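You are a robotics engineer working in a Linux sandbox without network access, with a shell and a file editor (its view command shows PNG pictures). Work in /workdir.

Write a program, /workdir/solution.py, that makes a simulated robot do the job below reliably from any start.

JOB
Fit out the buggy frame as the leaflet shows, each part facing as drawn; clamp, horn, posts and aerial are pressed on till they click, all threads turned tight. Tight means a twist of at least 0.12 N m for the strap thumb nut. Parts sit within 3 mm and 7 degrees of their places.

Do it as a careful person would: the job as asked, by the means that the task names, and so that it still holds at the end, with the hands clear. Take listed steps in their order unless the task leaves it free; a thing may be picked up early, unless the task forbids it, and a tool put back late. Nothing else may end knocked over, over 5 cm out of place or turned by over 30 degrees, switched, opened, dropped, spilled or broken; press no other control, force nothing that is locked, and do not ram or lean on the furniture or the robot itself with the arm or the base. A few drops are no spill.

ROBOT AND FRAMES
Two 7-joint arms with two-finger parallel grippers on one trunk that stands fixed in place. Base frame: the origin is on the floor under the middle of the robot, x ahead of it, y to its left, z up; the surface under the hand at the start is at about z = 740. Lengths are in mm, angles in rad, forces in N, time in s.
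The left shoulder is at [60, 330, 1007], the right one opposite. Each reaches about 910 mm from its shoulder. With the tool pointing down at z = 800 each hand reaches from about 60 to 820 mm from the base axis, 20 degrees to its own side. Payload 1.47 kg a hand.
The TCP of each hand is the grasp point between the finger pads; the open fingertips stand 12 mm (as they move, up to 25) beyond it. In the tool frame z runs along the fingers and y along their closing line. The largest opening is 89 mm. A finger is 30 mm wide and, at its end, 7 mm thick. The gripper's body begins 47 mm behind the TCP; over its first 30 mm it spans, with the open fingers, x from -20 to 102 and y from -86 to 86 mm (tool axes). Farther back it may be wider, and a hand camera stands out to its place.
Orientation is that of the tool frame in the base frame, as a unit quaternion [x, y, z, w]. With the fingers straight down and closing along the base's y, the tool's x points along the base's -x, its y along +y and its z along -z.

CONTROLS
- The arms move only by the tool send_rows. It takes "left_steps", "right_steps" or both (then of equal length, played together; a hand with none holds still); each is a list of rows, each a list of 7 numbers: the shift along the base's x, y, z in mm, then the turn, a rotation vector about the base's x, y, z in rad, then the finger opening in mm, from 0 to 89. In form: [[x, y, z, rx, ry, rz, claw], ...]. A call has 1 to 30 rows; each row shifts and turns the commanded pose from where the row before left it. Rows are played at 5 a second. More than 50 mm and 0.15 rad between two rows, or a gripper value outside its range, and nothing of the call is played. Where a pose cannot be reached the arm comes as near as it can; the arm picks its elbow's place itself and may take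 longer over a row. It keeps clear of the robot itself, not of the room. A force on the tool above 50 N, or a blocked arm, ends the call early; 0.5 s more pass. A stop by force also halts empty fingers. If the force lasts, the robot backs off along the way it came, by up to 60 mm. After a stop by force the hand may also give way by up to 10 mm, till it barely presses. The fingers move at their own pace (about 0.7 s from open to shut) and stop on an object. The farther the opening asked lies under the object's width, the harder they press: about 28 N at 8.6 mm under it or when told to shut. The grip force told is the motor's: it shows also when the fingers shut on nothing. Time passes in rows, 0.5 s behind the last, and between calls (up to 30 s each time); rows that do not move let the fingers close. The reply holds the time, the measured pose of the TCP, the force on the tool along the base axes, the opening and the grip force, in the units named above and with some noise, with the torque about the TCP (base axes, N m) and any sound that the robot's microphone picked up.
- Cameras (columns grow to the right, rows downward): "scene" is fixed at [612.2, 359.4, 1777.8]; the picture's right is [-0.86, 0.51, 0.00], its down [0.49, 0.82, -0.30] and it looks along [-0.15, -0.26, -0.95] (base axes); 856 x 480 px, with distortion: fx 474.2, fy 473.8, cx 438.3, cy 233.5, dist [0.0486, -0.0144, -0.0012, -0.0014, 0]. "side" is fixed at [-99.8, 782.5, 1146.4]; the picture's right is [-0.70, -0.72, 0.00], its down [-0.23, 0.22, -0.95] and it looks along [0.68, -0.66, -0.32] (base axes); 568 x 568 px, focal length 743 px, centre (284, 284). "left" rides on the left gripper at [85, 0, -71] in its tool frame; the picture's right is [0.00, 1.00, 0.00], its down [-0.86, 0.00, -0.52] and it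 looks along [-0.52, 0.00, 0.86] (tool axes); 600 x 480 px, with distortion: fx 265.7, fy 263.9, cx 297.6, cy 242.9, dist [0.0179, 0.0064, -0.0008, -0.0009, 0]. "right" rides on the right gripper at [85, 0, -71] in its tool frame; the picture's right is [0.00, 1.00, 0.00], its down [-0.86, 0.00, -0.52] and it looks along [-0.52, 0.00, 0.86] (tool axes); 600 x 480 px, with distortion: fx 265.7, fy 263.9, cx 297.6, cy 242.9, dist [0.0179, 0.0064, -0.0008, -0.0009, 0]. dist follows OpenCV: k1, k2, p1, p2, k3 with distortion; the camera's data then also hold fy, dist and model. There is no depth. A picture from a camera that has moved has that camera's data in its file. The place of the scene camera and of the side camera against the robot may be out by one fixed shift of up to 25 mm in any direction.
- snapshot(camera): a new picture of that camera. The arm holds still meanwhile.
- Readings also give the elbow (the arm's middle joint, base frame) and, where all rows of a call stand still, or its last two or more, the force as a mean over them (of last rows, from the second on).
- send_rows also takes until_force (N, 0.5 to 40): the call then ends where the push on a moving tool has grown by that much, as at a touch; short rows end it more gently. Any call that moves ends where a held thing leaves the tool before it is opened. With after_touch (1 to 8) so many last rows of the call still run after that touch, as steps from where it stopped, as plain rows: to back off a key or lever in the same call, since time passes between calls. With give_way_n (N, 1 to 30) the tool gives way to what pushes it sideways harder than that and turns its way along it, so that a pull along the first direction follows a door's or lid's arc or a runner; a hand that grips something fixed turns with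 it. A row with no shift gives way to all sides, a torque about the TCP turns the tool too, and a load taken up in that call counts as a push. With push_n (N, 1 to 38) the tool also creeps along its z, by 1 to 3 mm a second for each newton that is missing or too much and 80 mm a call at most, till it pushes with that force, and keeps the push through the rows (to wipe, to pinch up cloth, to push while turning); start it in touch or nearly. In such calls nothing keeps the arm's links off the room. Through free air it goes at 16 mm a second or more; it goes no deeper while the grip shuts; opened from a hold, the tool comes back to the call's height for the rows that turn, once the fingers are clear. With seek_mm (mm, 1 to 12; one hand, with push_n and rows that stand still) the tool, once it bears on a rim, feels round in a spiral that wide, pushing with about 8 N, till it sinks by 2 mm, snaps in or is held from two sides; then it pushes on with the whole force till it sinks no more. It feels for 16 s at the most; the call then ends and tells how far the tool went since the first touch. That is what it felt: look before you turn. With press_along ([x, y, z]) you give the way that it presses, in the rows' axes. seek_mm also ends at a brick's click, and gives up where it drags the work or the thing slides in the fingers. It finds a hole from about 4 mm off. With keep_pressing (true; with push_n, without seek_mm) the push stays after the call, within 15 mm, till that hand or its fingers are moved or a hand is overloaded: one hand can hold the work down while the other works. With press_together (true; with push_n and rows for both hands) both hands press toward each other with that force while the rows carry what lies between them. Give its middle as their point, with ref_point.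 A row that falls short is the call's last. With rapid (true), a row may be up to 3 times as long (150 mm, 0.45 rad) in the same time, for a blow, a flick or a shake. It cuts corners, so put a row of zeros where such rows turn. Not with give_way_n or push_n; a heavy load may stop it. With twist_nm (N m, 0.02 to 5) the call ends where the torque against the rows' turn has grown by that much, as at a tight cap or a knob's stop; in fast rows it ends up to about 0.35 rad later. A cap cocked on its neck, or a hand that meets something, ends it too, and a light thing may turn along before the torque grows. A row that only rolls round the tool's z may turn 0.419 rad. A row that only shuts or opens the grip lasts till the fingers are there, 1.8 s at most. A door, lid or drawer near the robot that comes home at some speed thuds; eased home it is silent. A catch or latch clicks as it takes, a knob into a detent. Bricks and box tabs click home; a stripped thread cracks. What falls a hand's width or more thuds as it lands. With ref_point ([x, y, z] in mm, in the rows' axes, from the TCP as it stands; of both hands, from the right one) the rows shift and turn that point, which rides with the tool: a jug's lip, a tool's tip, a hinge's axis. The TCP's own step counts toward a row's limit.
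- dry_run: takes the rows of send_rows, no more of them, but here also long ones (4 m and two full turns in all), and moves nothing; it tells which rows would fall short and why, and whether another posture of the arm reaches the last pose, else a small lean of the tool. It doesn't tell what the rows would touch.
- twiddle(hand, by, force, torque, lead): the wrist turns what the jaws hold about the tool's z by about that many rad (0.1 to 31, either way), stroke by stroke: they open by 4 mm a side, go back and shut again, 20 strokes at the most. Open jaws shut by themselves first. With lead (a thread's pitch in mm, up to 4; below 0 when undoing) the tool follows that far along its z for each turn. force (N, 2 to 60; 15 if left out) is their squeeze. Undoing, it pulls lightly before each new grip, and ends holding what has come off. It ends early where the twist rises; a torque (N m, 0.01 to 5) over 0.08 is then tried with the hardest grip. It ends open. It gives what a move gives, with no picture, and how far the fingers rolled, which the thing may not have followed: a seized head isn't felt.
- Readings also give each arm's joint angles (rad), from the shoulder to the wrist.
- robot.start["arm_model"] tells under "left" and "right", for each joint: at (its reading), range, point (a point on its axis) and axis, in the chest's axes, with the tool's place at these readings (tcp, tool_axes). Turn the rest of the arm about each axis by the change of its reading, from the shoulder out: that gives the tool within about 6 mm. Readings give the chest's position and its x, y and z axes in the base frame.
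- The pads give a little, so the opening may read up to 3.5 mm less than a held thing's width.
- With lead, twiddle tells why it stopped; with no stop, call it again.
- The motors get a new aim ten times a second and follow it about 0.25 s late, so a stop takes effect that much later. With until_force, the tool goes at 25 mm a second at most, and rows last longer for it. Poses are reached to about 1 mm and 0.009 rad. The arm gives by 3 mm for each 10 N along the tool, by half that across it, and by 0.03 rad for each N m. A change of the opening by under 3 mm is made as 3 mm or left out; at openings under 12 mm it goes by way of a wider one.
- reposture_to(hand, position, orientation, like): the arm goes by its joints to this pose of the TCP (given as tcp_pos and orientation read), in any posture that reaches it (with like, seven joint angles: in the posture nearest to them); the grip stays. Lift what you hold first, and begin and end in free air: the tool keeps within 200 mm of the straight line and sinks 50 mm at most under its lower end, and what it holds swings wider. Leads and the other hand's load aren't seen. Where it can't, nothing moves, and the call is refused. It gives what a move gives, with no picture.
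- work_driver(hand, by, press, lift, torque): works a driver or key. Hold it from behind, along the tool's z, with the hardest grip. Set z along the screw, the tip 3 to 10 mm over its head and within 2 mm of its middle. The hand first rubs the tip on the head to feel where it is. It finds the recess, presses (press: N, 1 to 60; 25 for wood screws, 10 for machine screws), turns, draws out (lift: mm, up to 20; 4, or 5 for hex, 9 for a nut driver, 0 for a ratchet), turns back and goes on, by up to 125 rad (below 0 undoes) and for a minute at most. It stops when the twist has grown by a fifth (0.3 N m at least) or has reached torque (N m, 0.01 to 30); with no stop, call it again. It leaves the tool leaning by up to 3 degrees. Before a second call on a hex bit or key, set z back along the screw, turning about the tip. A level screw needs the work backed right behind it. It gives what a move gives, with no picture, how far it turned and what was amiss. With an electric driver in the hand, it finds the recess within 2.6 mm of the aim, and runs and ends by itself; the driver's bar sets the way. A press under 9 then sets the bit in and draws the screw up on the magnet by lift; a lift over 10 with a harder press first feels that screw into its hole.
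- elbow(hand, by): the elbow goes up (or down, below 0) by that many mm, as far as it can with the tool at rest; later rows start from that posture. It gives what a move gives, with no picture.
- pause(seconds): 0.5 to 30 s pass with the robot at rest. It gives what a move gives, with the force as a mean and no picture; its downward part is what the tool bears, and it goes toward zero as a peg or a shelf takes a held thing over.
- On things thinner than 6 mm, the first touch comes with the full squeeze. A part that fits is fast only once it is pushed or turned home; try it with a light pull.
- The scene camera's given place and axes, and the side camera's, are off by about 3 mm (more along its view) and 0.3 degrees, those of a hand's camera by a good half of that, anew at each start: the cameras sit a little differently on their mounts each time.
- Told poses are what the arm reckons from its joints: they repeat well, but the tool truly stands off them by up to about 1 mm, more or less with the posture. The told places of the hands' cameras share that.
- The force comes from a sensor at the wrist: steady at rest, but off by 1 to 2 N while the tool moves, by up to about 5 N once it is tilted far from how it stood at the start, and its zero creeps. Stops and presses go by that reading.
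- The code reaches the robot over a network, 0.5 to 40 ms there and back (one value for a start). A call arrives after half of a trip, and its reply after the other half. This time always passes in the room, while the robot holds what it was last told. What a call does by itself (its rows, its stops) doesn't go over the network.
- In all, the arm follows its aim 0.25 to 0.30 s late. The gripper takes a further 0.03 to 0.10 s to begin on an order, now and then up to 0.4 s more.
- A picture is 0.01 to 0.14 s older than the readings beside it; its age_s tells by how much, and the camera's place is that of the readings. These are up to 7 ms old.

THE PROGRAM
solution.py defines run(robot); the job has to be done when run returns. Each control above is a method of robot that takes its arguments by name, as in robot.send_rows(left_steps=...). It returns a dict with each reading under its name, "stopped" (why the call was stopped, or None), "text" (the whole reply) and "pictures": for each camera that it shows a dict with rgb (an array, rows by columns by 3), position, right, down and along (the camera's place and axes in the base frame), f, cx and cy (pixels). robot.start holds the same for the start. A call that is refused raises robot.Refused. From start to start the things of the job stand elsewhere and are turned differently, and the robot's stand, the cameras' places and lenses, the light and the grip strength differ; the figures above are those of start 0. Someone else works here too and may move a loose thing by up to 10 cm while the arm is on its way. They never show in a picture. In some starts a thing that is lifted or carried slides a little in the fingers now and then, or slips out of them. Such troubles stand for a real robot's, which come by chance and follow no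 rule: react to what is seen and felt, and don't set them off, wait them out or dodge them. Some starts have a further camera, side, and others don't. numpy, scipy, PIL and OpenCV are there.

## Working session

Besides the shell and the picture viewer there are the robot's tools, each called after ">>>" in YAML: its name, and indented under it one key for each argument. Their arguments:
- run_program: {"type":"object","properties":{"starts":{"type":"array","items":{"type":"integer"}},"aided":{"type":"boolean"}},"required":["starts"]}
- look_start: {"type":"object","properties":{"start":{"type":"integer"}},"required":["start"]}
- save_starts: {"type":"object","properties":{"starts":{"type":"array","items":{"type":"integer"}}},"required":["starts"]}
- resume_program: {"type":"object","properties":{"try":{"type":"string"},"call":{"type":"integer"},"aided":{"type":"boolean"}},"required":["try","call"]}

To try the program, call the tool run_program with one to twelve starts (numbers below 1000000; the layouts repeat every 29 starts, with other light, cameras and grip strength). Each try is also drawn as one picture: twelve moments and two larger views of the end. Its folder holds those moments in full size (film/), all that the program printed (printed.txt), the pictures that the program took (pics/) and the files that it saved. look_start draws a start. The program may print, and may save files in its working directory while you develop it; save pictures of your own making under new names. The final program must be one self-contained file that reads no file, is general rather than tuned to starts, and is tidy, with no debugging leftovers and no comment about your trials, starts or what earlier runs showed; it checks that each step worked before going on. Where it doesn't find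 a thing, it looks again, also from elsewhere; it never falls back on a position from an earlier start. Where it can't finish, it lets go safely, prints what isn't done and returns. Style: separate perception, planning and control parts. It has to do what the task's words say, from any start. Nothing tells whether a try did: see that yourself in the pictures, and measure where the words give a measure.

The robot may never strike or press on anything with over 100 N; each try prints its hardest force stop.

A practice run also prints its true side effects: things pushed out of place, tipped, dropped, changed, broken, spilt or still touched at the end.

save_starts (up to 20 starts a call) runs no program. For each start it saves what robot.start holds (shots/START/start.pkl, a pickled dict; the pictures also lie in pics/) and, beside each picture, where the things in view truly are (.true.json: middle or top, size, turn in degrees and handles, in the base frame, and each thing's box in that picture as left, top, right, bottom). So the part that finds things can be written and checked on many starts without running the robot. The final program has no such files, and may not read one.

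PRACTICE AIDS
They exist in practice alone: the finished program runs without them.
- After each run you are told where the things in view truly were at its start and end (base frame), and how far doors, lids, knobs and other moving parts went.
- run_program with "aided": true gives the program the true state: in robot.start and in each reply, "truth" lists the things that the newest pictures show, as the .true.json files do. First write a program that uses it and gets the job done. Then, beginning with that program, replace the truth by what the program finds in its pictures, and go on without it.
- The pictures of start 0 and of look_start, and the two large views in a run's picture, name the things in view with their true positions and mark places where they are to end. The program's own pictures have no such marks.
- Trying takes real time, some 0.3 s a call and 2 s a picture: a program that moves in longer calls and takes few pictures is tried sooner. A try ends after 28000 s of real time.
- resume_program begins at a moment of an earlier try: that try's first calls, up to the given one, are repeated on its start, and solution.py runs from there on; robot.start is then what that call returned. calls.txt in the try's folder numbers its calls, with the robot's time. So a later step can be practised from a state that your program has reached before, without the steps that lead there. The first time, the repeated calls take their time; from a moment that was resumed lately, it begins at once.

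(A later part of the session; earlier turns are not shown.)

```bash
cd /workdir; cat dev/src/e_planning.py
```

```text
# ======================================================================================
# Planning
# ======================================================================================

DOWN = np.diag([-1.0, 1.0, -1.0])
SPAN = 638  # how far the wrist is taken from the shoulder, a little short of the stretched arm
PARK = np.array([290.0, 630.0, 1030.0])  # where the left hand waits; the right one mirrors it


def tool_pose(position, yaw, lean=(0, 0, 0)):
    """A pose of the tool: turned by yaw from straight down, then leant by a rotation vector."""
    return pose(position, turn(lean) @ turn(Z * yaw) @ DOWN)


def wrist_of(tools):
    return tools[..., :3, 3] - 250 * tools[..., :3, 2]


def lean_and_yaw(tool):
    across = np.cross(-Z, tool[:3, 2])
    lean = unit(across) * np.arccos(np.clip(-tool[2, 2], -1, 1))
    return lean, yaw_of(turn(-lean) @ tool[:3, :3] @ DOWN)


class Arm:
    """The kinematics of one arm, in the postures that keep its elbow up."""

    def __init__(self, start, side):
        model = start["arm_model"][side]
        chest = pose(start["chest position"], np.array(start["chest axes"]).T)
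        self.at = np.array(model["at"])
        self.low, self.high = (np.array(model["range"]) + [0.12, -0.12]).T
        self.points = carry(chest, model["point"])
        self.axes = unit(np.array(model["axis"]) @ chest[:3, :3].T)
        self.tool = chest @ pose(model["tcp"], np.array(model["tool_axes"]).T)
        self.shoulder = self.points[0]
        self.sense = np.sign(self.axes[0, 2])
        self.barred = []  # poses of the tool that the arm did not get to

    def forward(self, angles):
        """For many postures the tool's pose, and a point on each joint's axis and that axis."""
        moved = np.tile(np.eye(4), (len(angles), 1, 1))
        points, axes = [], []
        for point, axis, by in zip(self.points, self.axes, (angles - self.at).T):
            points.append(moved[:, :3, :3] @ point + moved[:, :3, 3])
            axes.append(moved[:, :3, :3] @ axis)
            step = np.tile(np.eye(4), (len(angles), 1, 1))
            step[:, :3, :3] = turn(np.outer(by, axis))
            step[:, :3, 3] = point - step[:, :3, :3] @ point
            moved = moved @ step
        return moved @ self.tool, np.stack(points, 1), np.stack(axes, 1)

    def bearing(self, tools):
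        """The direction from the shoulder to the wrist."""
        wrist = wrist_of(tools) - self.shoulder
        return np.arctan2(wrist[..., 1], wrist[..., 0])

    def solve(self, tools, span=SPAN):
        """For many poses of the tool: the joint angles, and if they serve."""
        angles = np.tile([0, 0.1, 0, 1.7, 0, 1.2, 0], (len(tools), 1)).astype(float)
        angles[:, 0] = self.sense * self.bearing(tools)
        facing = np.arctan2(tools[:, 0, 1], -tools[:, 1, 1])
        angles[:, 6] = angles[:, 0] - self.sense * facing
        free = [0, 1, 3, 4, 5, 6]
        for _ in range(16):
            reached, points, axes = self.forward(angles)
            miss = np.hstack([tools[:, :3, 3] - reached[:, :3, 3],
                              300 * rotvec_of(tools[:, :3, :3] @ reached[:, :3, :3].transpose(0, 2, 1))])
            rates = np.dstack([np.cross(axes, reached[:, None, :3, 3] - points), 300 * axes])[:, free]
            step = np.linalg.solve(rates @ rates.transpose(0, 2, 1) + 100 * np.eye(6),
                                   rates @ miss[..., None])[..., 0]
            angles[:, free] += step / np.maximum(np.abs(step).max(1, keepdims=True) / 0.5, 1)
        angles[:, 6] = wrapped(angles[:, 6])
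        good = ((np.abs(miss).max(1) < 0.5) & np.all((angles > self.low) & (angles < self.high), 1)
                & (angles[:, 3] < 2.9) & (angles[:, 5] > 0.3) & (np.abs(angles[:, 4]) < 2.0)
                & (np.linalg.norm(points[:, 5] - self.shoulder, axis=1) < span))
        return angles, good

    def misgivings(self, tools):
        """A cost for poses near the trunk, near the other arm as it waits, or like one that was not reached."""
        wrists, other = wrist_of(tools)[..., :2], self.shoulder[:2] * (1, -1)
        line = PARK[:2] * np.sign(other) - other
        along = np.clip((wrists - other) @ line / (line @ line), 0, 1)
        room = np.linalg.norm(wrists - other - along[..., None] * line, axis=-1)
        costs = np.where((room < 180) | (wrists[..., 0] < 90), np.inf, np.maximum(260 - room, 0) / 12)
        for barred in self.barred:
            off = np.abs(tools - barred)
            costs += np.where(off[..., :3, 3].max(-1) < 70,
                              np.where(off[..., :3, :3].max((-1, -2)) < 0.25, np.inf, 4), 0)
        return costs

    def winding(self, start, angles, goal, goal_angles):
        """The change of yaw from start to goal that keeps the last joint within its range."""
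        rough = (self.sense * (angles[6] - goal_angles[6])
                 + wrapped(self.bearing(goal) - self.bearing(start)))
        return rough + wrapped(lean_and_yaw(goal)[1] - lean_and_yaw(start)[1] - rough)


def between(start, goal, winding=None, step=40.0):
    """Poses of the tool, one for each row, that lead evenly from start to goal."""
    (lean, yaw), (last_lean, last_yaw) = lean_and_yaw(start), lean_and_yaw(goal)
    winding = wrapped(last_yaw - yaw) if winding is None else winding
    shift, tilt = goal[:3, 3] - start[:3, 3], last_lean - lean
    swing = np.hypot(winding, np.linalg.norm(tilt)) + 0.5 * np.linalg.norm(tilt)
    count = int(np.ceil(max(np.linalg.norm(shift) / step, swing / 0.14) - 1e-4))
    return [tool_pose(start[:3, 3] + k * shift, yaw + k * winding, lean + k * tilt)
            for k in np.arange(1, count + 1) / max(count, 1)]


PLAY = 12    # how much wider than a thing the fingers come to it
RELEASE = 4  # and leave it


def pinch_grips(shape, point, line, width, ways, cost):
    """The grips at one pinch with the fingers pointing these ways: (tool's pose, width, how poor it is)."""
    skin = shape.skin[::len(shape.skin) // 400 + 1]
    for along, side in itertools.product(ways, (1, -1)):
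        axes = np.array([np.cross(side * line, along), side * line, along]).T
        local = (skin - point) @ axes
        wide = local[np.abs(local[:, 1]) > width / 2 + 0.8]
        for depth, offset in itertools.product((4.5, 6, 7.5, 11), (0, 6, -6, 9, -9, 11, -11)):
            tcp = np.array([offset, 0, depth - fingertip(width)])
            if np.any((np.abs(wide[:, 0] - offset) < 17.5) & (wide[:, 2] < depth + 1.5)):
                continue
            behind = local[local[:, 2] < tcp[2] - 40] - tcp
            if min(part.distance(behind, 6).min(initial=6) for part in (PALM, CASING)) >= 6:
                shallow = max(8 - min(depth - 1.8, 14.4 - abs(offset)), 0)
                yield pose(point + axes @ tcp, axes), width, cost + 0.5 * shallow + 0.05 * abs(offset) - 0.02 * depth


@functools.cache
def square_grips(name, fallen=False):
    """The grips, in a thing's axes, whose pads lie square on it."""
    kind, grips = KINDS[name], []
    for cost, (point, line, width) in list(enumerate(kind.pinches)) + [(8, pinch) for pinch in kind.spares if fallen]:
        line = unit(line)
        ways = turn(np.outer(np.radians(np.arange(0, 360, 10)), line)) @ (-Z if abs(line[2]) < 0.9 else X)
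        grips += pinch_grips(kind.shape, point, line, width, ways, cost)
    return grips


def skew_grips(thing, cramped):
    """Grips that close askew on a thing as it lies: good for fetching it, not for seating it.

    For a cramped place they are also off centre, and close not quite level.
    """
    kind, up, grips = thing.kind, thing.place[2, :3], []
    shifts = list(itertools.product((0, 9, -9, 17, -17), (0, 0.2, -0.2))) if cramped else [(0, 0)]
    for point, square, _ in kind.pinches:
        if abs(unit(square) @ up) > 0.3:
            continue
        most = 90 if kind.turns == ROUND and abs(up[2]) > 0.9 else 45
        for skew in np.radians(np.arange(-most, most + 1, 7.5)):
            across = turn(up * skew) @ unit(np.cross(up, square))
            line, offsets = np.cross(across, up), kind.shape.skin - point
            extent = offsets[np.abs(offsets @ across) < 20] @ line
            ways = turn(np.outer(np.radians(np.arange(-60, 61, 10 if cramped else 5)), line)) @ -up
            for aside, roll in shifts:
                width, rolled = np.ptp(extent) + 2 * abs(aside), turn(across * roll)
                middle = point + line * (aside + (extent.max() + extent.min()) / 2) + up * abs(roll) * (width / 2 + 7)
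                if width < 80 and abs(roll) * width < 7:
                    grips += pinch_grips(kind.shape, middle, rolled @ line, width, ways @ rolled.T,
                                         3 * abs(skew) + 0.5 * abs(aside))
    return grips


def spread(solids, spacing):
    """Points on the faces and edges of solids, about so far apart."""
    shape = Shape(solids, spacing / 4)
    points = np.vstack([shape.edge_points, shape.skin])
    points = points[np.argsort(np.linalg.norm(wrapped(points, spacing), axis=1))]
    return np.vstack([shape.corners, points[np.unique(np.round(points / spacing), axis=0, return_index=True)[1]]])


class Terrain:
    """The heights of all that the gripper has to keep clear of."""

    FINGERS = np.vstack([FINGER.corners, FINGER.edge_points[::3]])
    LINKS = spread(LINK.solids, 12)
    BODY = spread(PALM.solids + CASING.solids + [peg("white", 0, 0, -290, -185, 55, sides=12)], 12)

    def __init__(self, scene, *without):
        unknown = cv2.resize(scene.unknown, FINE.size[::-1], interpolation=cv2.INTER_NEAREST)
        self.heights = np.maximum(FINE.heights(scene.bodies(*without), scene.level), unknown)
        self.near, self.middling, self.wide = (cv2.dilate(self.heights, np.ones((size, size), np.uint8))
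                                               for size in (3, 7, 17))

    @staticmethod
    def over(heights, tools, points):
        """For each pose of the tool, how high its lowest point is over the heights."""
        points = points @ tools[:, :3, :3].transpose(0, 2, 1) + tools[:, None, :3, 3]
        return (points[..., 2] - heights[FINE.index(points)]).min(1)

    def clearances(self, tools, openings, for_fingers, for_body):
        """How far the fingers, and the rest of the gripper, are over the heights given for them."""
        openings = np.broadcast_to(openings, len(tools))
        tips = np.c_[0 * openings, openings / 2, fingertip(openings)][:, None]
        fingers, links = (np.hstack([points + tips, (points + tips) * (1, -1, 1)])
                          for points in (self.FINGERS, self.LINKS))
        return (self.over(for_fingers, tools, fingers),
                np.minimum(self.over(for_body, tools, links), self.over(for_body, tools, self.BODY)))

    def gaps(self, tools, opening):
        """How far the whole gripper is over all that is near it."""
        return np.minimum(*self.clearances(tools, opening, self.wide, self.wide))

    def admits(self, tools, widths, play, tight=False):
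        """Whether the gripper can close at these poses, and come there with its fingers opened by play."""
        heights, spare = ((self.heights, self.middling), 0.3) if tight else ((self.near, self.wide), 1.0)
        good = np.ones(len(tools), bool)
        for back, wider in ((0, 0), (0, play), (12, play), (30, play), (60, play)):
            some = np.flatnonzero(good)
            fingers, body = self.clearances(tools[some] @ pose(-back * Z), np.minimum(widths[some] + wider, 89),
                                            *heights)
            good[some] = (fingers > 0.8 * spare) & (body > 5 * spare)
        return good

    def room(self, tool, width):
        """By how much the fingers can open round a thing at this pose; 0 if they hardly can."""
        return next((play for play in (PLAY, 8, 6, RELEASE)
                     if self.admits(tool[None], np.array([width]), play, tight=True)), 0)


@dataclass
class Leg:
    """One pick and put: by which hand, with which grip, and from and to which poses of the thing."""
    side: str
    grip: np.ndarray
    width: float
    source: np.ndarray
    target: np.ndarray
    cost: float
    square: bool
    last: bool = True


class Stances:
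    """For one arm and each grip, the best of some poses of a thing; closely checked only on demand."""

    def __init__(self, planner, side, places, play, extra=0.0, seating=False):
        self.arm, self.places, self.play = planner.arms[side], np.array(places), play
        self.terrain, self.grips, self.widths = planner.terrain, planner.grips, planner.widths
        tools = self.places[:, None] @ planner.grips
        tilt = np.arccos(np.clip(-tools[..., 2, 2], -1, 1))
        roll = np.abs(tools[..., 2, 1])
        span = np.linalg.norm(wrist_of(tools) - self.arm.shoulder, axis=-1)
        lowest = (tools[..., 2, 3] + fingertip(planner.widths) * tools[..., 2, 2] - 13.5 * np.abs(tools[..., 2, 0])
                  - planner.widths / 2 * roll)
        good = ((tilt < (1.6 if planner.thing.fallen else 1.25)) & (tools[..., 2, 0] > -0.7) & (span < 730) & (span > 170)
                & (lowest > planner.scene.level))
        slant = tilt + 2 * roll
        costs = 3 * slant + seating * (2 * slant + 20 * np.maximum(slant - 0.36, 0)) + np.reshape(extra, (-1, 1))
        costs += 15 * np.maximum(tilt - 1.25, 0)
        costs += np.maximum(span - 640, 0) / 60 + np.maximum(300 - span, 0) / 40 + self.arm.misgivings(tools)
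        self.costs = np.where(good, costs, np.inf)
        self.sure = np.zeros(self.costs.shape, bool)
        for failed in planner.shunned:
            off = np.abs(tools - failed)
            self.costs += 3 * ((off[..., :3, 3].max(-1) < 30) & (off[..., :3, :3].max((-1, -2)) < 0.25))

    def prefer(self, tool, extra):
        """Makes those poses cheaper that are turned like the tool."""
        self.costs += extra + 0.25 * (3 - np.einsum("pij,gjk,ik->pg", self.places[:, :3, :3],
                                                    self.grips[:, :3, :3], tool[:3, :3], optimize=True))

    def check(self, grips):
        """Tries the cheapest poses for these grips against the terrain and the arm's reach."""
        doubtful = np.where(self.sure[:, grips], np.inf, self.costs[:, grips])
        doubtful[np.argsort(np.argsort(doubtful, 0), 0) >= 4] = np.inf
        known = np.where(self.sure[:, grips], self.costs[:, grips], np.inf).min(0)
        at, by = np.nonzero(np.isfinite(doubtful) & (doubtful <= known))
        by = grips[by]
        tools = self.places[at] @ self.grips[by]
        good = self.terrain.admits(tools, self.widths[by], min(self.play, 6), tight=True)
        for poses, span in ((tools, SPAN), (tools + pose(40 * Z) - np.eye(4), SPAN), (tools @ pose(-60 * Z), SPAN + 8)):
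            if good.any():
                good[good] = self.arm.solve(poses[good], span)[1]
        self.sure[at, by] = True
        self.costs[at[~good], by[~good]] = np.inf
        self.costs[at[good], by[good]] += 4 * ~self.terrain.admits(tools[good], self.widths[by[good]], self.play)


class Planner:
    """Chooses hands, grips and resting places that take a thing to its seat."""

    def __init__(self, hands, scene, thing, step=None, shunned=(), grips="square"):
        """shunned are poses of the tool that went wrong before; grips is "square", "skew" or "cramped"."""
        self.scene, self.thing, self.step, self.shunned = scene, thing, step, shunned
        self.square = square = grips == "square"
        self.holder = next((hand for hand in hands.values() if hand.thing is thing), None)
        self.arms = {side: hand.arm for side, hand in hands.items() if self.holder in (None, hand)}
        self.terrain = Terrain(scene, thing)
        if self.holder:
            grips = [(inverse(self.holder.hold), self.holder.width, 0.0)]
        else:
            grips = ([] if square else skew_grips(thing, grips == "cramped")) or square_grips(thing.name, thing.fallen)
        self.grips, self.widths, self.costs = map(np.array, zip(*grips))
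        sources = thing.kind.variants(thing.place) if square and not self.holder else [thing.place]
        self.picks = self.stances(sources, PLAY)
        for side, picks in self.picks.items():
            picks.prefer(hands[side].tool, 1.0 * hands[side].parked)
            if self.holder:
                picks.costs[:], picks.sure[:] = 0, True

    def stances(self, *details):
        return {side: Stances(self, side, *details) for side in self.arms}

    def seats(self):
        """The stances at the seat; a nut has to be held on the tool's axis to be turned."""
        seats = self.stances(self.thing.kind.variants(self.scene.seat(self.step)), RELEASE, 0, True)
        if self.step.fastening == "thread":
            off_axis = np.linalg.norm(self.grips[:, :2, 3] + 15 * self.grips[:, :2, 2], axis=1)
            for stances in seats.values():
                stances.costs[:, (self.grips[:, 2, 2] > -0.997) | (off_axis > 2)] = np.inf
        return seats

    def leg(self, picks, puts):
        """The cheapest leg from one of the picks to one of the puts."""
        while True:
            totals = {side: self.costs + picks[side].costs.min(0) + puts[side].costs.min(0) for side in self.arms}
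            side = min(totals, key=lambda side: totals[side].min())
            order = np.argsort(totals[side])[:min(40, np.isfinite(totals[side]).sum())]
            if not len(order):
                return None
            ends = picks[side], puts[side]
            chosen = [end.costs[:, order[0]].argmin() for end in ends]
            doubtful = [end for end, at in zip(ends, chosen) if not end.sure[at, order[0]]]
            if not doubtful:
                source, target = (end.places[at] for end, at in zip(ends, chosen))
                return Leg(side, self.grips[order[0]], self.widths[order[0]], source, target,
                           totals[side][order[0]], self.square)
            doubtful[0].check(order)

    def spots(self):
        """Some free places on the table, the handiest first."""
        scene = self.scene
        free = scene.bare * ROUGH.shrunk(scene.top, 12) * (scene.unknown <= scene.level)
        free[ROUGH.heights(scene.bodies(self.thing), scene.level) > scene.level] = 0
        room = cv2.distanceTransform(free, cv2.DIST_L2, 5) * ROUGH.cell - max(self.thing.kind.shape.radius, 22)
        bound = scene.seat(self.step)[1, 3] if self.step else self.thing.middle[1]
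        handy = np.array([420.0, 0.7 * bound + 0.3 * self.thing.middle[1]])
        costs = np.linalg.norm(ROUGH.centres - handy, axis=-1) + 10 * np.maximum(30 - room, 0)
        shoulder = np.abs(next(iter(self.arms.values())).shoulder[:2])
        costs += 3 * np.maximum(360 - np.linalg.norm(np.abs(ROUGH.centres) - shoulder, axis=-1), 0)
        costs[room <= 8] = np.inf
        for _ in range(5):
            if np.isfinite(costs.min()):
                spot = ROUGH.centres[np.unravel_index(costs.argmin(), costs.shape)]
                costs[ROUGH.around(spot, 70) > 0] = np.inf
                yield spot

    def stop(self, down, stands, spot):
        """The best leg to a rest at a spot; its cost includes the leg from there to the seat.

        A stand is how the thing is let go: the direction that points down, the height, and a cost.
        """
        kind, level, yaws, dead_end = self.thing.kind, self.scene.level, np.arange(12) * np.pi / 6, None
        puts = self.stances([kind.resting(tipped, *spot, level + drop, yaw)
                             for yaw in yaws for tipped, drop, _ in stands],
                            RELEASE, [cost for _ in yaws for _, _, cost in stands])
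        while leg := self.leg(self.picks, puts):
            leg.last = False
            if self.holder:
                return leg
            number = np.abs(puts[leg.side].places - leg.target).sum((1, 2)).argmin() // len(stands)
            rested = kind.resting(down, *spot, level, yaws[number])
            onward = self.leg(self.stances(kind.variants(rested), PLAY), self.seats)
            leg.cost += onward.cost if onward else 100
            if onward or unit(down) @ self.step.seat[2, :3] > -0.5:
                return leg
            dead_end = dead_end or leg
            for put in puts.values():
                put.costs[number * len(stands):(number + 1) * len(stands)] = np.inf
        return dead_end

    def relay(self):
        """A leg that leaves the thing on the table as near as can be to how it is seated."""
        kind, spots, best = self.thing.kind, list(self.spots()), None
        for down in sorted(kind.rests, key=lambda down: unit(down) @ self.step.seat[2, :3]):
            loose = [(tipped, drop, 2 * number + 1.3 * drop) for drop in (0, 3, 7)
                     for number, tipped in enumerate([down] + kind.tipped(down, self.thing.down))]
            for spot, stands in itertools.product(spots, (loose[:1], loose)):
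                best = min(filter(None, [best, self.stop(down, stands, spot)]), key=lambda leg: leg.cost, default=None)
                if best and best.cost < 15:
                    break
            if best and not 29.5 < best.cost < 100:
                break
        return best

    def fetch(self):
        """A leg that brings the thing to a handy place on the table, with the same side down."""
        kind, down = self.thing.kind, self.thing.down
        for spot in self.spots():
            ways = list(itertools.product((0, 4, 12) if self.holder else (0,), np.arange(8) * np.pi / 4))
            puts = [kind.resting(down, *spot, self.scene.level + drop, yaw) for drop, yaw in ways]
            if leg := self.leg(self.picks, self.stances(puts, RELEASE, [2 * drop for drop, _ in ways])):
                leg.last = False
                return leg
        return None

    def plan(self):
        """The next leg: straight to the seat, unless that is awkward and a stop on the way makes it easy."""
        if not self.square:
            return self.fetch()
        direct = self.leg(self.picks, self.seats)
        if direct and direct.cost < (25 if self.holder else 11.5):
            return direct
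        relay = self.relay()
        return direct if direct and (not relay or direct.cost < relay.cost + 2) else relay


def vantage(hands, terrain, point, distance, earlier):
    """The handiest side and pose of the tool to see a point from, other than from earlier places."""
    best = np.inf, None, None
    for hand in hands:
        outward = unit(np.cross(point - hand.arm.shoulder, Z))
        tools = np.array([tool_pose(point, yaw, lean * outward) for yaw in np.arange(12) * np.pi / 6
                          for lean in (0, 0.3, 0.6)])
        eyes = point - distance * tools[:, :3, :3] @ unit((-0.35, 0, 1))
        tools[:, :3, 3] = eyes - tools[:, :3, :3] @ hand.camera.mount[:3, 3]
        sights = point + np.linspace(0.3, 1, 12)[:, None, None] * (eyes - point)
        angles, good = hand.arm.solve(tools)
        good &= terrain.gaps(tools, 89) > 20
        good &= np.all(sights[..., 2] > terrain.heights[FINE.index(sights)], 0)
        costs = np.abs(angles - hand.angles).max(1) + hand.parked + 6 * (1 + tools[:, 2, 2])
        costs += hand.arm.misgivings(tools)
        for eye in earlier:
            costs += 12 * np.maximum(0.6 - np.linalg.norm(unit(eyes - point) - unit(eye - point), axis=1), 0)
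        costs[~good] = np.inf
        best = min(best, (costs.min(), hand, tools[costs.argmin()]), key=lambda choice: choice[0])
    return best[1:]


def over_crown(arm, crown):
    """The steepest pose of the tool in reach that has the near end of the shut fingertips on a point."""
    reach = crown - arm.shoulder
    tools = np.array([tool_pose(crown, np.arctan2(reach[1], reach[0]), lean * unit(np.cross(reach, Z)))
                      @ pose((-10, 0, 0.7 - fingertip(0))) for lean in np.arange(0, 0.6, 0.05)])
    return tools[arm.solve(tools + pose(40 * Z) - np.eye(4))[1].argmax()]


def rows_along(corners):
    """Poses of the tool, one for each row, through corners given as (pose, change of yaw to it)."""
    return [tool for (start, _), (goal, winding) in zip(corners, corners[1:])
            for tool in between(start, goal, winding)]


def scrape(tools, opening, load, terrain):
    """By how much the gripper and its load come too near the things, going through these poses."""
    halves = np.array(tools[-1:] + [half for a, b in zip(tools, tools[1:]) for half in between(a, b, step=14)])
    gaps = terrain.gaps(halves, opening)
    if load is not None:
        gaps = np.minimum(gaps, terrain.over(terrain.wide, halves, load))
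    aside = np.minimum(*(np.linalg.norm(halves[:, :2, 3] - end[:2, 3], axis=1)
                         + 100 * np.abs(halves[:, :3, :3] - end[:3, :3]).max((1, 2)) for end in (tools[0], tools[-1])))
    return np.where(aside > 2, np.minimum(18, 4 + aside / 2) - gaps, 0).max(initial=0)


def ways(arm, start, angles, goal, opening, load, terrain):
    """Lists of poses that lead from start to goal over the things and round the leaflets, the best first."""
    winding = arm.winding(start, angles, goal, arm.solve(goal[None])[0][0])
    (lean, yaw), (last_lean, _) = lean_and_yaw(start), lean_and_yaw(goal)
    queue, allowed = [], np.inf
    for rise, pull, slant in itertools.product((0, 25, 50, 80, 120, 170, 230), (0, 70, 150, 250), (0, 1)):
        cruise = min(start[2, 3], goal[2, 3]) + rise
        ends = [np.r_[tool[:2, 3], max(tool[2, 3], cruise)] for tool in (start, goal)]
        inner = [end + unit((arm.shoulder - end) * (1, 0.3, 0)) * min(pull, max(end[0] - 380, 0)) for end in ends]
        corners = [(start, 0)] + [(tool_pose(place, yaw, lean), 0) for place in (ends[0], inner[0])[slant:]]
        corners += [(tool_pose(place, yaw + winding, last_lean), by)
                    for place, by in ((inner[1], winding), (ends[1], 0))[:2 - slant]] + [(goal, 0)]
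        if pull or not slant:
            tools = rows_along(corners) or [goal]
            heapq.heappush(queue, (len(tools) + slant, len(queue), None, tools))
    while queue:
        cost, number, closeness, tools = heapq.heappop(queue)
        if closeness is None:
            closeness = scrape([start] + tools, opening, load, terrain)
            cost += 5 * closeness + 50 * (~arm.solve(np.array(tools), SPAN + 8)[1]).sum()
            heapq.heappush(queue, (cost, number, closeness, tools))
        elif closeness < allowed:
            allowed = min(allowed, closeness + 3)
            yield tools
```

```bash
cd /workdir; cat dev/src/d_search.py
```

```text
@dataclass(eq=False)
class Thing:
    name: str
    place: np.ndarray = None
    score: float = 0.0
    seated: bool = False

    @property
    def kind(self):
        return KINDS[self.name]

    @property
    def body(self):
        return self.kind.shape, self.place

    @property
    def middle(self):
        return carry(self.place, self.kind.shape.middle)

    @property
    def down(self):
        """Of the directions that may point down as it rests, the one that comes nearest to that."""
        return unit(min(self.kind.rests, key=lambda down: unit(down) @ self.place[2, :3]))

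    @property
    def fallen(self):
        """Whether it lies otherwise than is to be expected."""
        return all(unit(down) @ self.down < 0.99 for down in self.kind.rests[:self.kind.usual])

    def nearest(self, seat):
        """Of the like poses at a seat, the one that it is turned most like."""
        return min(self.kind.variants(seat), key=lambda place: angle_between(place, self.place))

    def misfit(self, seat):
        """How far it is off a seat: in mm at its middle, and as the angles of its lean and its turn."""
        nearest = self.nearest(seat)
        lean = np.arccos(np.clip(seat[:3, 2] @ self.place[:3, 2], -1, 1))
        twist = abs(yaw_of(inverse(nearest) @ self.place)) * (self.kind.turns != ROUND)
        return np.linalg.norm(self.middle - carry(nearest, self.kind.shape.middle)), lean, twist

    def lookalikes(self):
        """The thing in other poses that are easily mistaken for its own."""
        axes, shape = self.place[:3, :3], self.kind.shape
        places = [turned(self.place, angle * axes @ self.down, self.middle) for angle in (np.pi, np.pi / 2)]
        if axes[2, 2] < -0.9:
            places.append(turned(self.place, np.pi * axes[:, 0], self.middle))
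        if shape.radius > 45:
            places += [shifted(self.place, by * axes[:, np.ptp(shape.corners, axis=0).argmax()]) for by in (11, -11)]
        return [Thing(self.name, place) for place in places]


def likeness(shape, places, view, span=0.0):
    """Of poses with one middle, slid level by up to span, the one most like the view in colour.

    Gives that likeness, from 0 to 1, and the pose.
    """
    middle = carry(places[0], shape.middle)
    sight, distance = unit(middle - view.eye), np.linalg.norm(middle - view.eye)
    first = unit(np.cross(view.place[:3, 1], sight))
    pitch = max(shape.grain, 0.7 * distance / view.focal[0])
    inner = int(shape.radius / np.sqrt(max(1 - (shape.radius / distance) ** 2, 0.4)) / pitch) + 4
    slide = int(span / pitch)
    ticks = np.arange(-inner - slide, inner + slide + 1) * pitch
    grid = middle + ticks[None, :, None] * first + ticks[:, None, None] * np.cross(sight, first)
    core = grid[slide:len(grid) - slide, slide:len(grid) - slide]
    rays = unit(core - view.eye).reshape(-1, 3)
    seen = view.read(view.open, grid)
    matches = {colour: seen * view.read(view.match(COLOUR_NAMES[colour]), grid) + (1 - seen) * 0.4
               for colour in set(shape.colours)}
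    best = -1.0, places[0]
    for place in places:
        _, colours, bodies = cast([(shape, place)], view.eye, rays)
        colours = np.where(bodies == 0, colours, -1).reshape(core.shape[:2])
        scores, total = 0, 1e-9
        for colour, match in matches.items():
            patch = np.uint8(colours == colour)
            if patch.any():
                ring = cv2.dilate(patch, np.ones((3, 3)), iterations=3) * (colours < 0)
                weight = np.sqrt(patch.sum())
                template = patch / patch.sum() - 0.7 * ring / max(ring.sum(), 1)
                scores += weight * cv2.matchTemplate(match, np.float32(template), cv2.TM_CCORR)
                total += weight
        scores = np.atleast_2d(scores / total)
        row, column = np.unravel_index(scores.argmax(), scores.shape)
        if scores.max() > best[0]:
            ray = grid[inner + row, inner + column] - view.eye
            best = scores.max(), shifted(place, view.eye + ray * (middle[2] - view.eye[2]) / ray[2] - middle)
    return best


def best_views(points, views, most):
    """The views that show the points best: whole, near and from above."""
    merits = []
    for view in views:
        sight = points.mean(0) - view.eye
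        shown = view.read(view.open, points[None]).mean() * (sight @ view.place[:3, 2] > 0)
        merits.append((shown > 0.4) * shown ** 3 * -sight[2] / (sight @ sight))
    return [views[i] for i in np.argsort(merits)[::-1][:most] if merits[i] > 0]


def few_points(shape, place, count=40):
    return carry(place, shape.skin[::len(shape.skin) // count + 1])


LYING = (3, 3, 0.2, 0.002, 0.002, 0.08)
LEANING = (3, 3, 4, 0.2, 0.2, 0.1)


def preference(views, first, second, others):
    """How clearly the views show the first bodies rather than the second ones, from -1 to 1."""
    votes = [np.zeros(1)]
    for view in views:
        mask = view.covered(first + second, 0) * view.open
        stride = int(np.sqrt(mask.sum() / 3000)) + 1
        mask = mask[::stride, ::stride] > 0
        if mask.any():
            rays, colours = view.rays(stride * np.argwhere(mask)[:, ::-1]), np.zeros((2, *mask.shape), int)
            for image, bodies in zip(colours, (first, second)):
                image[mask] = cast(bodies + others, view.eye, rays)[1]
            differ = cv2.morphologyEx(np.uint8(colours[0] != colours[1]), cv2.MORPH_OPEN, np.ones((2, 2))) > 0
            matches = np.take_along_axis(np.array([view.match(name)[::stride, ::stride] for name in PALETTE]),
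                                         colours, 0)
            votes.append((matches[0] - matches[1])[differ])
    votes = np.hstack(votes)
    return votes.sum() / (np.abs(votes).sum() + 0.03 * len(votes) + 5)


def judged(thing, views, others, freedom, expected=False):
    """The thing fitted to the views together, with a score from 0 to 1 for its outline and colours.

    If it is expected there, like colours round it do not count against it.
    """
    shape = thing.kind.shape
    fit = fit_pose(shape, thing.place, views, freedom, [view.gripper + others for view in views],
                   slack=0.7 * (len(views) > 1))
    colours = np.mean([likeness(shape, [fit.place], view)[0] for view in views])
    if expected and colours < 0.7:
        colours = max(colours, 0.7 * preference(views, [(shape, fit.place)], [], others))
    odds = 0.85 if fit.place[2, 2] < -0.9 else 1.0  # a plain underside fits almost any face
    return Thing(thing.name, fit.place, odds * np.sqrt(fit.share * max(colours, 0)))


def triangulated(thing, views):
    """A thing's pose, moved to where the lines of sight to it meet."""
    shape, normal, pull = thing.kind.shape, 0.002 * np.eye(3), np.zeros(3)
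    for view in views:
        sight = unit(carry(likeness(shape, [thing.place], view, 25)[1], shape.middle) - view.eye)
        across = np.eye(3) - np.outer(sight, sight)
        normal, pull = normal + across, pull + across @ (view.eye - thing.middle)
    return shifted(thing.place, np.linalg.solve(normal, pull))


def leaning(lying, views, others, level):
    """A thing that was fitted as lying flat, or a pose leaning on others that the views show better."""
    shape, best, tilts = lying.kind.shape, lying, [np.zeros(3)]
    if shape.radius < 30:
        tilts += [angle * turn(Z * way * np.pi / 3) @ X for angle in (0.35, 0.8) for way in range(6)]
    for start, tilt in itertools.product((lying.place, triangulated(lying, views)), tilts):
        thing = Thing(lying.name, turned(start, tilt, carry(start, shape.middle)))
        for _ in range(2):
            thing = judged(thing, views, others, LEANING, True)
        lowest = carry(thing.place, shape.corners)[:, 2].min()
        if thing.score > max(best.score, lying.score + 0.04) and lowest > level - 1.5:
            best = thing
    return best if best is lying else likeliest(best, best.lookalikes(), views, others, LEANING)


def likeliest(best, rivals, views, others, freedom):
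    """A fitted thing, or the one of its rivals that the views clearly show better."""
    for rival in rivals:
        rival = judged(rival, views, others, freedom, True)
        lead, needed = rival.score - best.score, 0.3 * (best.place[2, 2] > -0.9)
        if lead > -0.15 and 3 * lead + preference(views, [rival.body], [best.body], others) > needed:
            best = rival
    return best


def fit_held(thing, view, pads, others):
    """Fits a thing that is held at a point between the pads, and may have slid down or tipped there."""
    line = view.tool[:3, 1]
    down = unit(line * line[2] - Z)
    pivot, choices = carry(inverse(thing.place), pads), []
    for slide, tip in ((0, 0), (4.5, 0), (9, 0), (0, 0.35), (0, -0.35), (0, 0.7), (0, -0.7)):
        if tip and max(choice[1].share for choice in choices) > 0.4:
            break
        start = shifted(turned(thing.place, tip * line, pads), slide * down)
        axes = np.array([np.cross(line, down), line, down]).T if slide else view.tool[:3, :3]
        freedom = (0.5, 0.6, 1.5, 0.012, 0.02, 0.015) if slide else (1.5, 0.6, 0.15, 0.012, 0.05, 0.015)
        fit = fit_pose(thing.kind.shape, start, [view], freedom, [view.gripper + others], axes, pivot, 10)
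        aside = (carry(fit.place, pivot) - carry(start, pivot)) @ axes[:, 0]
        doubt = 0.02 * aside ** 2 + (0.12 + 0.005 * slide if slide else 0.3 * bool(tip))
        choices.append((fit.share - doubt, fit))
    return max(choices, key=lambda choice: choice[0])[1]


class Chart:
    """A grid of square cells over the table."""

    def __init__(self, cell):
        self.cell, self.corner = cell, np.array([120.0, -760.0])
        self.size = int(900 / cell), int(1380 / cell)
        self.centres = self.corner + cell * (np.dstack(np.indices(self.size)) + 0.5)

    def index(self, points):
        cells = ((points[..., :2] - self.corner) / self.cell).astype(int)
        return np.clip(cells[..., 0], 0, self.size[0] - 1), np.clip(cells[..., 1], 0, self.size[1] - 1)

    def at_level(self, level):
        return np.dstack([self.centres, np.broadcast_to(level, self.size)])

    def grown(self, image, by):
        width = 2 * int(round(by / self.cell)) + 1
        return cv2.dilate(image, cv2.getStructuringElement(cv2.MORPH_ELLIPSE, (width, width)))

    def blurred(self, image, by):
        return cv2.GaussianBlur(image, (0, 0), by / self.cell)

    def heights(self, bodies, level):
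        """The height of the highest body over each cell."""
        heights = np.full(self.size, level, np.float32)
        solids = [carry(place, np.vstack([s.bottom, s.top])) for shape, place in bodies for s in shape.solids]
        for corners in sorted(solids, key=lambda corners: corners[:, 2].max()):
            cells = np.rint(16 * ((corners[:, :2] - self.corner) / self.cell - 0.5)).astype(np.int32)
            cv2.fillConvexPoly(heights, cv2.convexHull(cells[:, ::-1].copy()), corners[:, 2].max(), shift=4)
        return heights

    def shrunk(self, image, by):
        return image.max() - self.grown(image.max() - image, by)

    def patches(self, image, area):
        """The connected patches of an image that are larger than area."""
        _, labels, stats, _ = cv2.connectedComponentsWithStats(image, connectivity=4)
        return image * (stats[labels, cv2.CC_STAT_AREA] * self.cell ** 2 > area)

    def around(self, point, radius):
        return np.float32(np.linalg.norm(self.centres - point[:2], axis=-1) < radius)


ROUGH, FINE = Chart(4.0), Chart(1.0)
CLUTTER = 45  # the height taken for things that are not known


def search(name, rests, views, region, levels, known, most):
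    """Things of a kind that the views show in a region of the rough chart, the likeliest first.

    levels holds the height that a thing would rest at over each cell, known the other bodies.
    """
    kind, guesses = KINDS[name], []
    shape = kind.shape
    alike = GREYS if kind.key in GREYS else [kind.key]
    unknown = [view.open * (1 - view.covered(known, 1, alike)) for view in views]
    evidences = {}
    for down in rests:
        lying = kind.resting(down, 0, 0, 0, 0)
        keyed = carry(lying, shape.skin[shape.skin_colours == COLOUR_NAMES.index(kind.key)])
        height = 5 * round(np.median(keyed[:, 2]) / 5)
        if height not in evidences:
            grid = ROUGH.at_level(levels + height)
            evidences[height] = region * (
                sum(view.read(view.match(kind.key) * mask, grid) for view, mask in zip(views, unknown))
                / np.maximum(sum(view.read(view.open, grid) for view in views), 1))
        reach = np.linalg.norm(carry(lying, shape.corners)[:, :2], axis=1).max()
        spread = max(0.8 * np.sqrt(keyed[:, :2].var(0).sum()), 5)
        bumps = ROUGH.blurred(evidences[height], spread) - ROUGH.blurred(evidences[height], 2 * spread)
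        peaks = np.argwhere((bumps == ROUGH.grown(bumps, 8)) & (bumps > max(0.02, 0.15 * bumps.max())))
        period = 2 * np.pi
        if abs(unit(down)[2]) > 0.999:
            period /= kind.turns if kind.turns < ROUND else np.inf
        yaws = np.linspace(0, period, int(period * reach / (3 * shape.grain)) + 1, endpoint=False)
        for cell in sorted(map(tuple, peaks), key=lambda cell: -bumps[cell])[:most]:
            places = [kind.resting(down, *ROUGH.centres[cell], levels[cell], yaw) for yaw in yaws]
            span = 0.4 * reach + np.hypot(*keyed.mean(0)[:2]) + 8
            for view in best_views(few_points(shape, places[0]), views, 2):
                score, place = likeness(shape, places, view, span)
                guesses.append(Thing(name, place, score))
    guesses.sort(key=lambda thing: -thing.score)
    found = []
    for guess in guesses[:6]:
        near = best_views(few_points(shape, guess.place), views, 3)
        if near and guess.score > max(0.25, 0.6 * guesses[0].score):
            fits = sorted((judged(guess, [view], known, LYING) for view in near), key=lambda thing: -thing.score)
            found.append(Thing(name, fits[0].place, np.mean([thing.score for thing in fits[:2]])))
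    return sorted(found, key=lambda thing: -thing.score)


def overlap(a, b):
    """The share of the smaller of two things that lies in or at the other, as seen from above."""
    a, b = sorted((a, b), key=lambda thing: thing.kind.shape.radius)
    hull = cv2.convexHull(np.float32(carry(b.place, b.kind.shape.corners)[:, :2]))
    return np.mean([cv2.pointPolygonTest(hull, (x, y), False) > 0 for x, y, _ in few_points(*a.body)])


class Scene:
    """What is known of the table and of the things on it."""

    def __init__(self, views, level):
        self.level, self.things, self.leaflets = level, [], []
        self.lost = {}  # for each name, the places where such a thing went missing
        self.unknown = np.full(ROUGH.size, level, np.float32)
        self.bare = self.bare_table(views)
        self.top = cv2.fillConvexPoly(np.zeros_like(self.bare), cv2.convexHull(cv2.findNonZero(self.bare)), 1)

    def bodies(self, *without):
        return [thing.body for thing in self.things if thing not in without]

    def named(self, *names):
        return [thing for thing in self.things if thing.name in names]

    def forget(self, thing):
        self.things.remove(thing)
        self.lost.setdefault(thing.name, []).append(thing.middle)

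    def seat(self, step):
        """Where a step's part has to end; the horn goes where the servo really sits."""
        if step.name == "horn":
            servo = self.named("servo")[0].place
            return pose(carry(servo, SPLINE), self.named("frame")[0].place[:3, :3])
        return self.named("frame")[0].place @ step.seat

    def shown(self, views, images):
        """The cells where images of the views mostly say yes."""
        grid = ROUGH.at_level(self.level)
        seen = sum(view.read(view.open, grid) for view in views)
        return np.uint8(sum(view.read(view.open * image, grid) for view, image in zip(views, images))
                        > 0.4 * np.maximum(seen, 1))

    def bare_table(self, views):
        """The cells where the views show the table, or where known things hide it."""
        bare = self.shown(views, [np.maximum(view.match("table") - view.match("white"),
                                             view.covered(self.bodies() + self.leaflets, 3)) for view in views])
        return ROUGH.patches(cv2.morphologyEx(bare, cv2.MORPH_OPEN, np.ones((3, 3))), 1e5)

    def find(self, wanted, views, region, least, usual=True):
        """Adds those of the wanted things (names, repeated as often as they occur) that the views show."""
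        wanted, known = list(wanted), self.bodies()
        bases = self.named("rack", "cradle") if usual else self.things
        levels = ROUGH.heights([thing.body for thing in bases], self.level)
        found = [thing for name in dict.fromkeys(wanted) for thing in search(
            name, KINDS[name].rests[:KINDS[name].usual if usual else None], views, region, levels, known, 8)]
        added = []
        for thing in sorted(found, key=lambda thing: -thing.score):
            rivals = added + [other for other in self.things if other.kind.key == thing.kind.key]
            if thing.name in wanted and thing.score > least and all(overlap(thing, other) < 0.3 for other in rivals):
                wanted.remove(thing.name)
                added.append(thing)
        self.things += added
        explained = ROUGH.grown(ROUGH.heights([thing.body for thing in added], 0), 20) > 0
        self.unknown[explained & (self.unknown <= self.level + CLUTTER)] = self.level
        return added

    def take_stock(self, views):
        """Finds the frame, the stands and then the parts: first where they are usually laid out."""
        for name in ("frame", "rack", "cradle"):
            self.find([name], views, self.top, 0.45)
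        self.find_leaflets(views)
        self.map_table(views)
        racked = ROUGH.heights([thing.body for thing in self.named("rack")], 0) > 0
        self.find([name for name in self.missing() if name in RACKED], views, racked, 0.45)
        for frame in self.named("frame"):
            near = self.usable * ROUGH.around(frame.middle, 460)
            near *= np.abs(ROUGH.centres[..., 1] - frame.middle[1]) < 380
            for region, least in ((near, 0.6), (self.usable, 0.65), (near, 0.5)):
                self.find(self.missing(), views, region, least)
        self.map_table(views)

    def missing(self):
        names = [step.name for step in STEPS]
        for thing in self.named(*names):
            names.remove(thing.name)
        return names

    def find_leaflets(self, views):
        """Finds the leaflets' stands, each by a straight stretch of the near edge of all that is paper."""
        paper = self.shown(views, [view.match("white") * (1 - view.covered(self.bodies(), 3)) for view in views])
        paper = ROUGH.grown(ROUGH.shrunk(ROUGH.grown(paper * ROUGH.shrunk(self.top, 20), 12), 20), 8)
        paper = ROUGH.patches(paper, 22000)
        columns = np.flatnonzero(paper.any(0))
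        front = ROUGH.at_level(self.level)[paper.argmax(0)[columns], columns]
        while len(front):
            lines = []
            for yaw in np.radians(np.arange(-30, 30, 0.5)):
                depth, along, _ = (front @ turn(Z * yaw)).T
                near = depth[np.maximum(6 - np.abs(depth - depth[:, None]), 0).sum(1).argmax()]
                on = np.flatnonzero(np.abs(depth - near) < 6)
                on = max(np.split(on, np.flatnonzero(np.diff(along[on]) > 60) + 1), key=len)
                lines.append(((6 - np.abs(depth[on] - near)).sum(), yaw, near, on, along[on]))
            _, yaw, near, on, along = max(lines, key=lambda line: line[0])
            if len(on) * ROUGH.cell < 120:
                break
            self.leaflets.append((leaflet_shape(along.min() - 4, along.max() + 4),
                                  pose(self.level * Z, turn(Z * yaw)) @ pose((near - 4) * X)))
            front = np.delete(front, np.s_[on[0]:on[-1] + 1], 0)

    def map_table(self, views):
        """Marks where things may lie, and guesses the height of all that is not known."""
        self.bare = self.bare_table(views)
        self.usable = ROUGH.grown(ROUGH.shrunk(ROUGH.grown(self.bare, 44), 44), 16)
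        self.unknown = np.float32(self.level + CLUTTER * (1 - self.bare) * ROUGH.shrunk(self.top, 20))
        for shape, place in self.leaflets:
            depth, along, _ = carry(inverse(place), ROUGH.at_level(self.level)).transpose(2, 0, 1)
            under = (depth > 0) & (along > shape.lows[0, 1]) & (along < shape.highs[0, 1])
            self.unknown[under] = self.level + np.minimum(10 + LEAFLET_SLOPE * depth[under], LEAFLET_HEIGHT)
            self.usable[under] = 0

    def ground(self, thing):
        """The heights of the table and of the larger things that a thing might lie on."""
        return ROUGH.heights([other.body for other in self.things
                              if other.kind.shape.radius > thing.kind.shape.radius], self.level)

    def unsettled(self, thing):
        """Whether a thing is at the edge of another, so that it may lean."""
        ground, skin = self.ground(thing), carry(thing.place, thing.kind.shape.skin)
        cells, heights = ROUGH.index(skin), skin[:, 2]
        return ((heights - ROUGH.grown(ground, 4)[cells]).min() < -2
                or (heights - ground[cells])[heights < heights.min() + 3].max() > 5)

    def refit(self, thing, views):
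        """Brings a thing's pose up to date from close views, its lean too if there are several."""
        others = self.bodies(thing)
        best = judged(thing, views, others, LYING, True)
        rivals = best.lookalikes()
        if best.score < 0.5:
            rivals += search(thing.name, thing.kind.rests, views, ROUGH.around(thing.middle, 30),
                             self.ground(thing), others, 2)[:2]
        best = likeliest(best, rivals, views, others, LYING)
        if len(views) > 1:
            best = leaning(best, views, others, self.level)
        if best.score < 0.38 or any(overlap(best, twin) > 0.5 for twin in self.named(thing.name) if twin is not thing):
            return False
        thing.place, thing.score = best.place, best.score
        return True

    def review(self, view, centre, *without):
        """Follows the loose things round a point that have moved, and forgets those that are gone."""
        for thing in self.named("rack", "cradle", *(step.name for step in STEPS)):
            if thing.seated or thing in without or np.linalg.norm(thing.middle - centre) > 160:
                continue
            nearer = [other.body for other in self.things
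                      if other is not thing and other.middle[2] > thing.middle[2] - 3]
            shown = view.read(view.open * (1 - view.covered(nearer, 0)), few_points(*thing.body)[None]).mean()
            if shown > 0.75 and likeness(thing.kind.shape, [thing.place], view, 8)[0] < 0.2:
                note("    review:", thing.name, "has moved")  # DEV
                self.forget(thing)
                self.find([thing.name], [view], ROUGH.around(thing.middle, 130), 0.55)

    def move_frame(self, place):
        """Moves the frame to a pose, and all that is seated on it."""
        change = place @ inverse(self.named("frame")[0].place)
        for thing in self.things:
            if thing.seated or thing.name == "frame":
                thing.place = change @ thing.place
```

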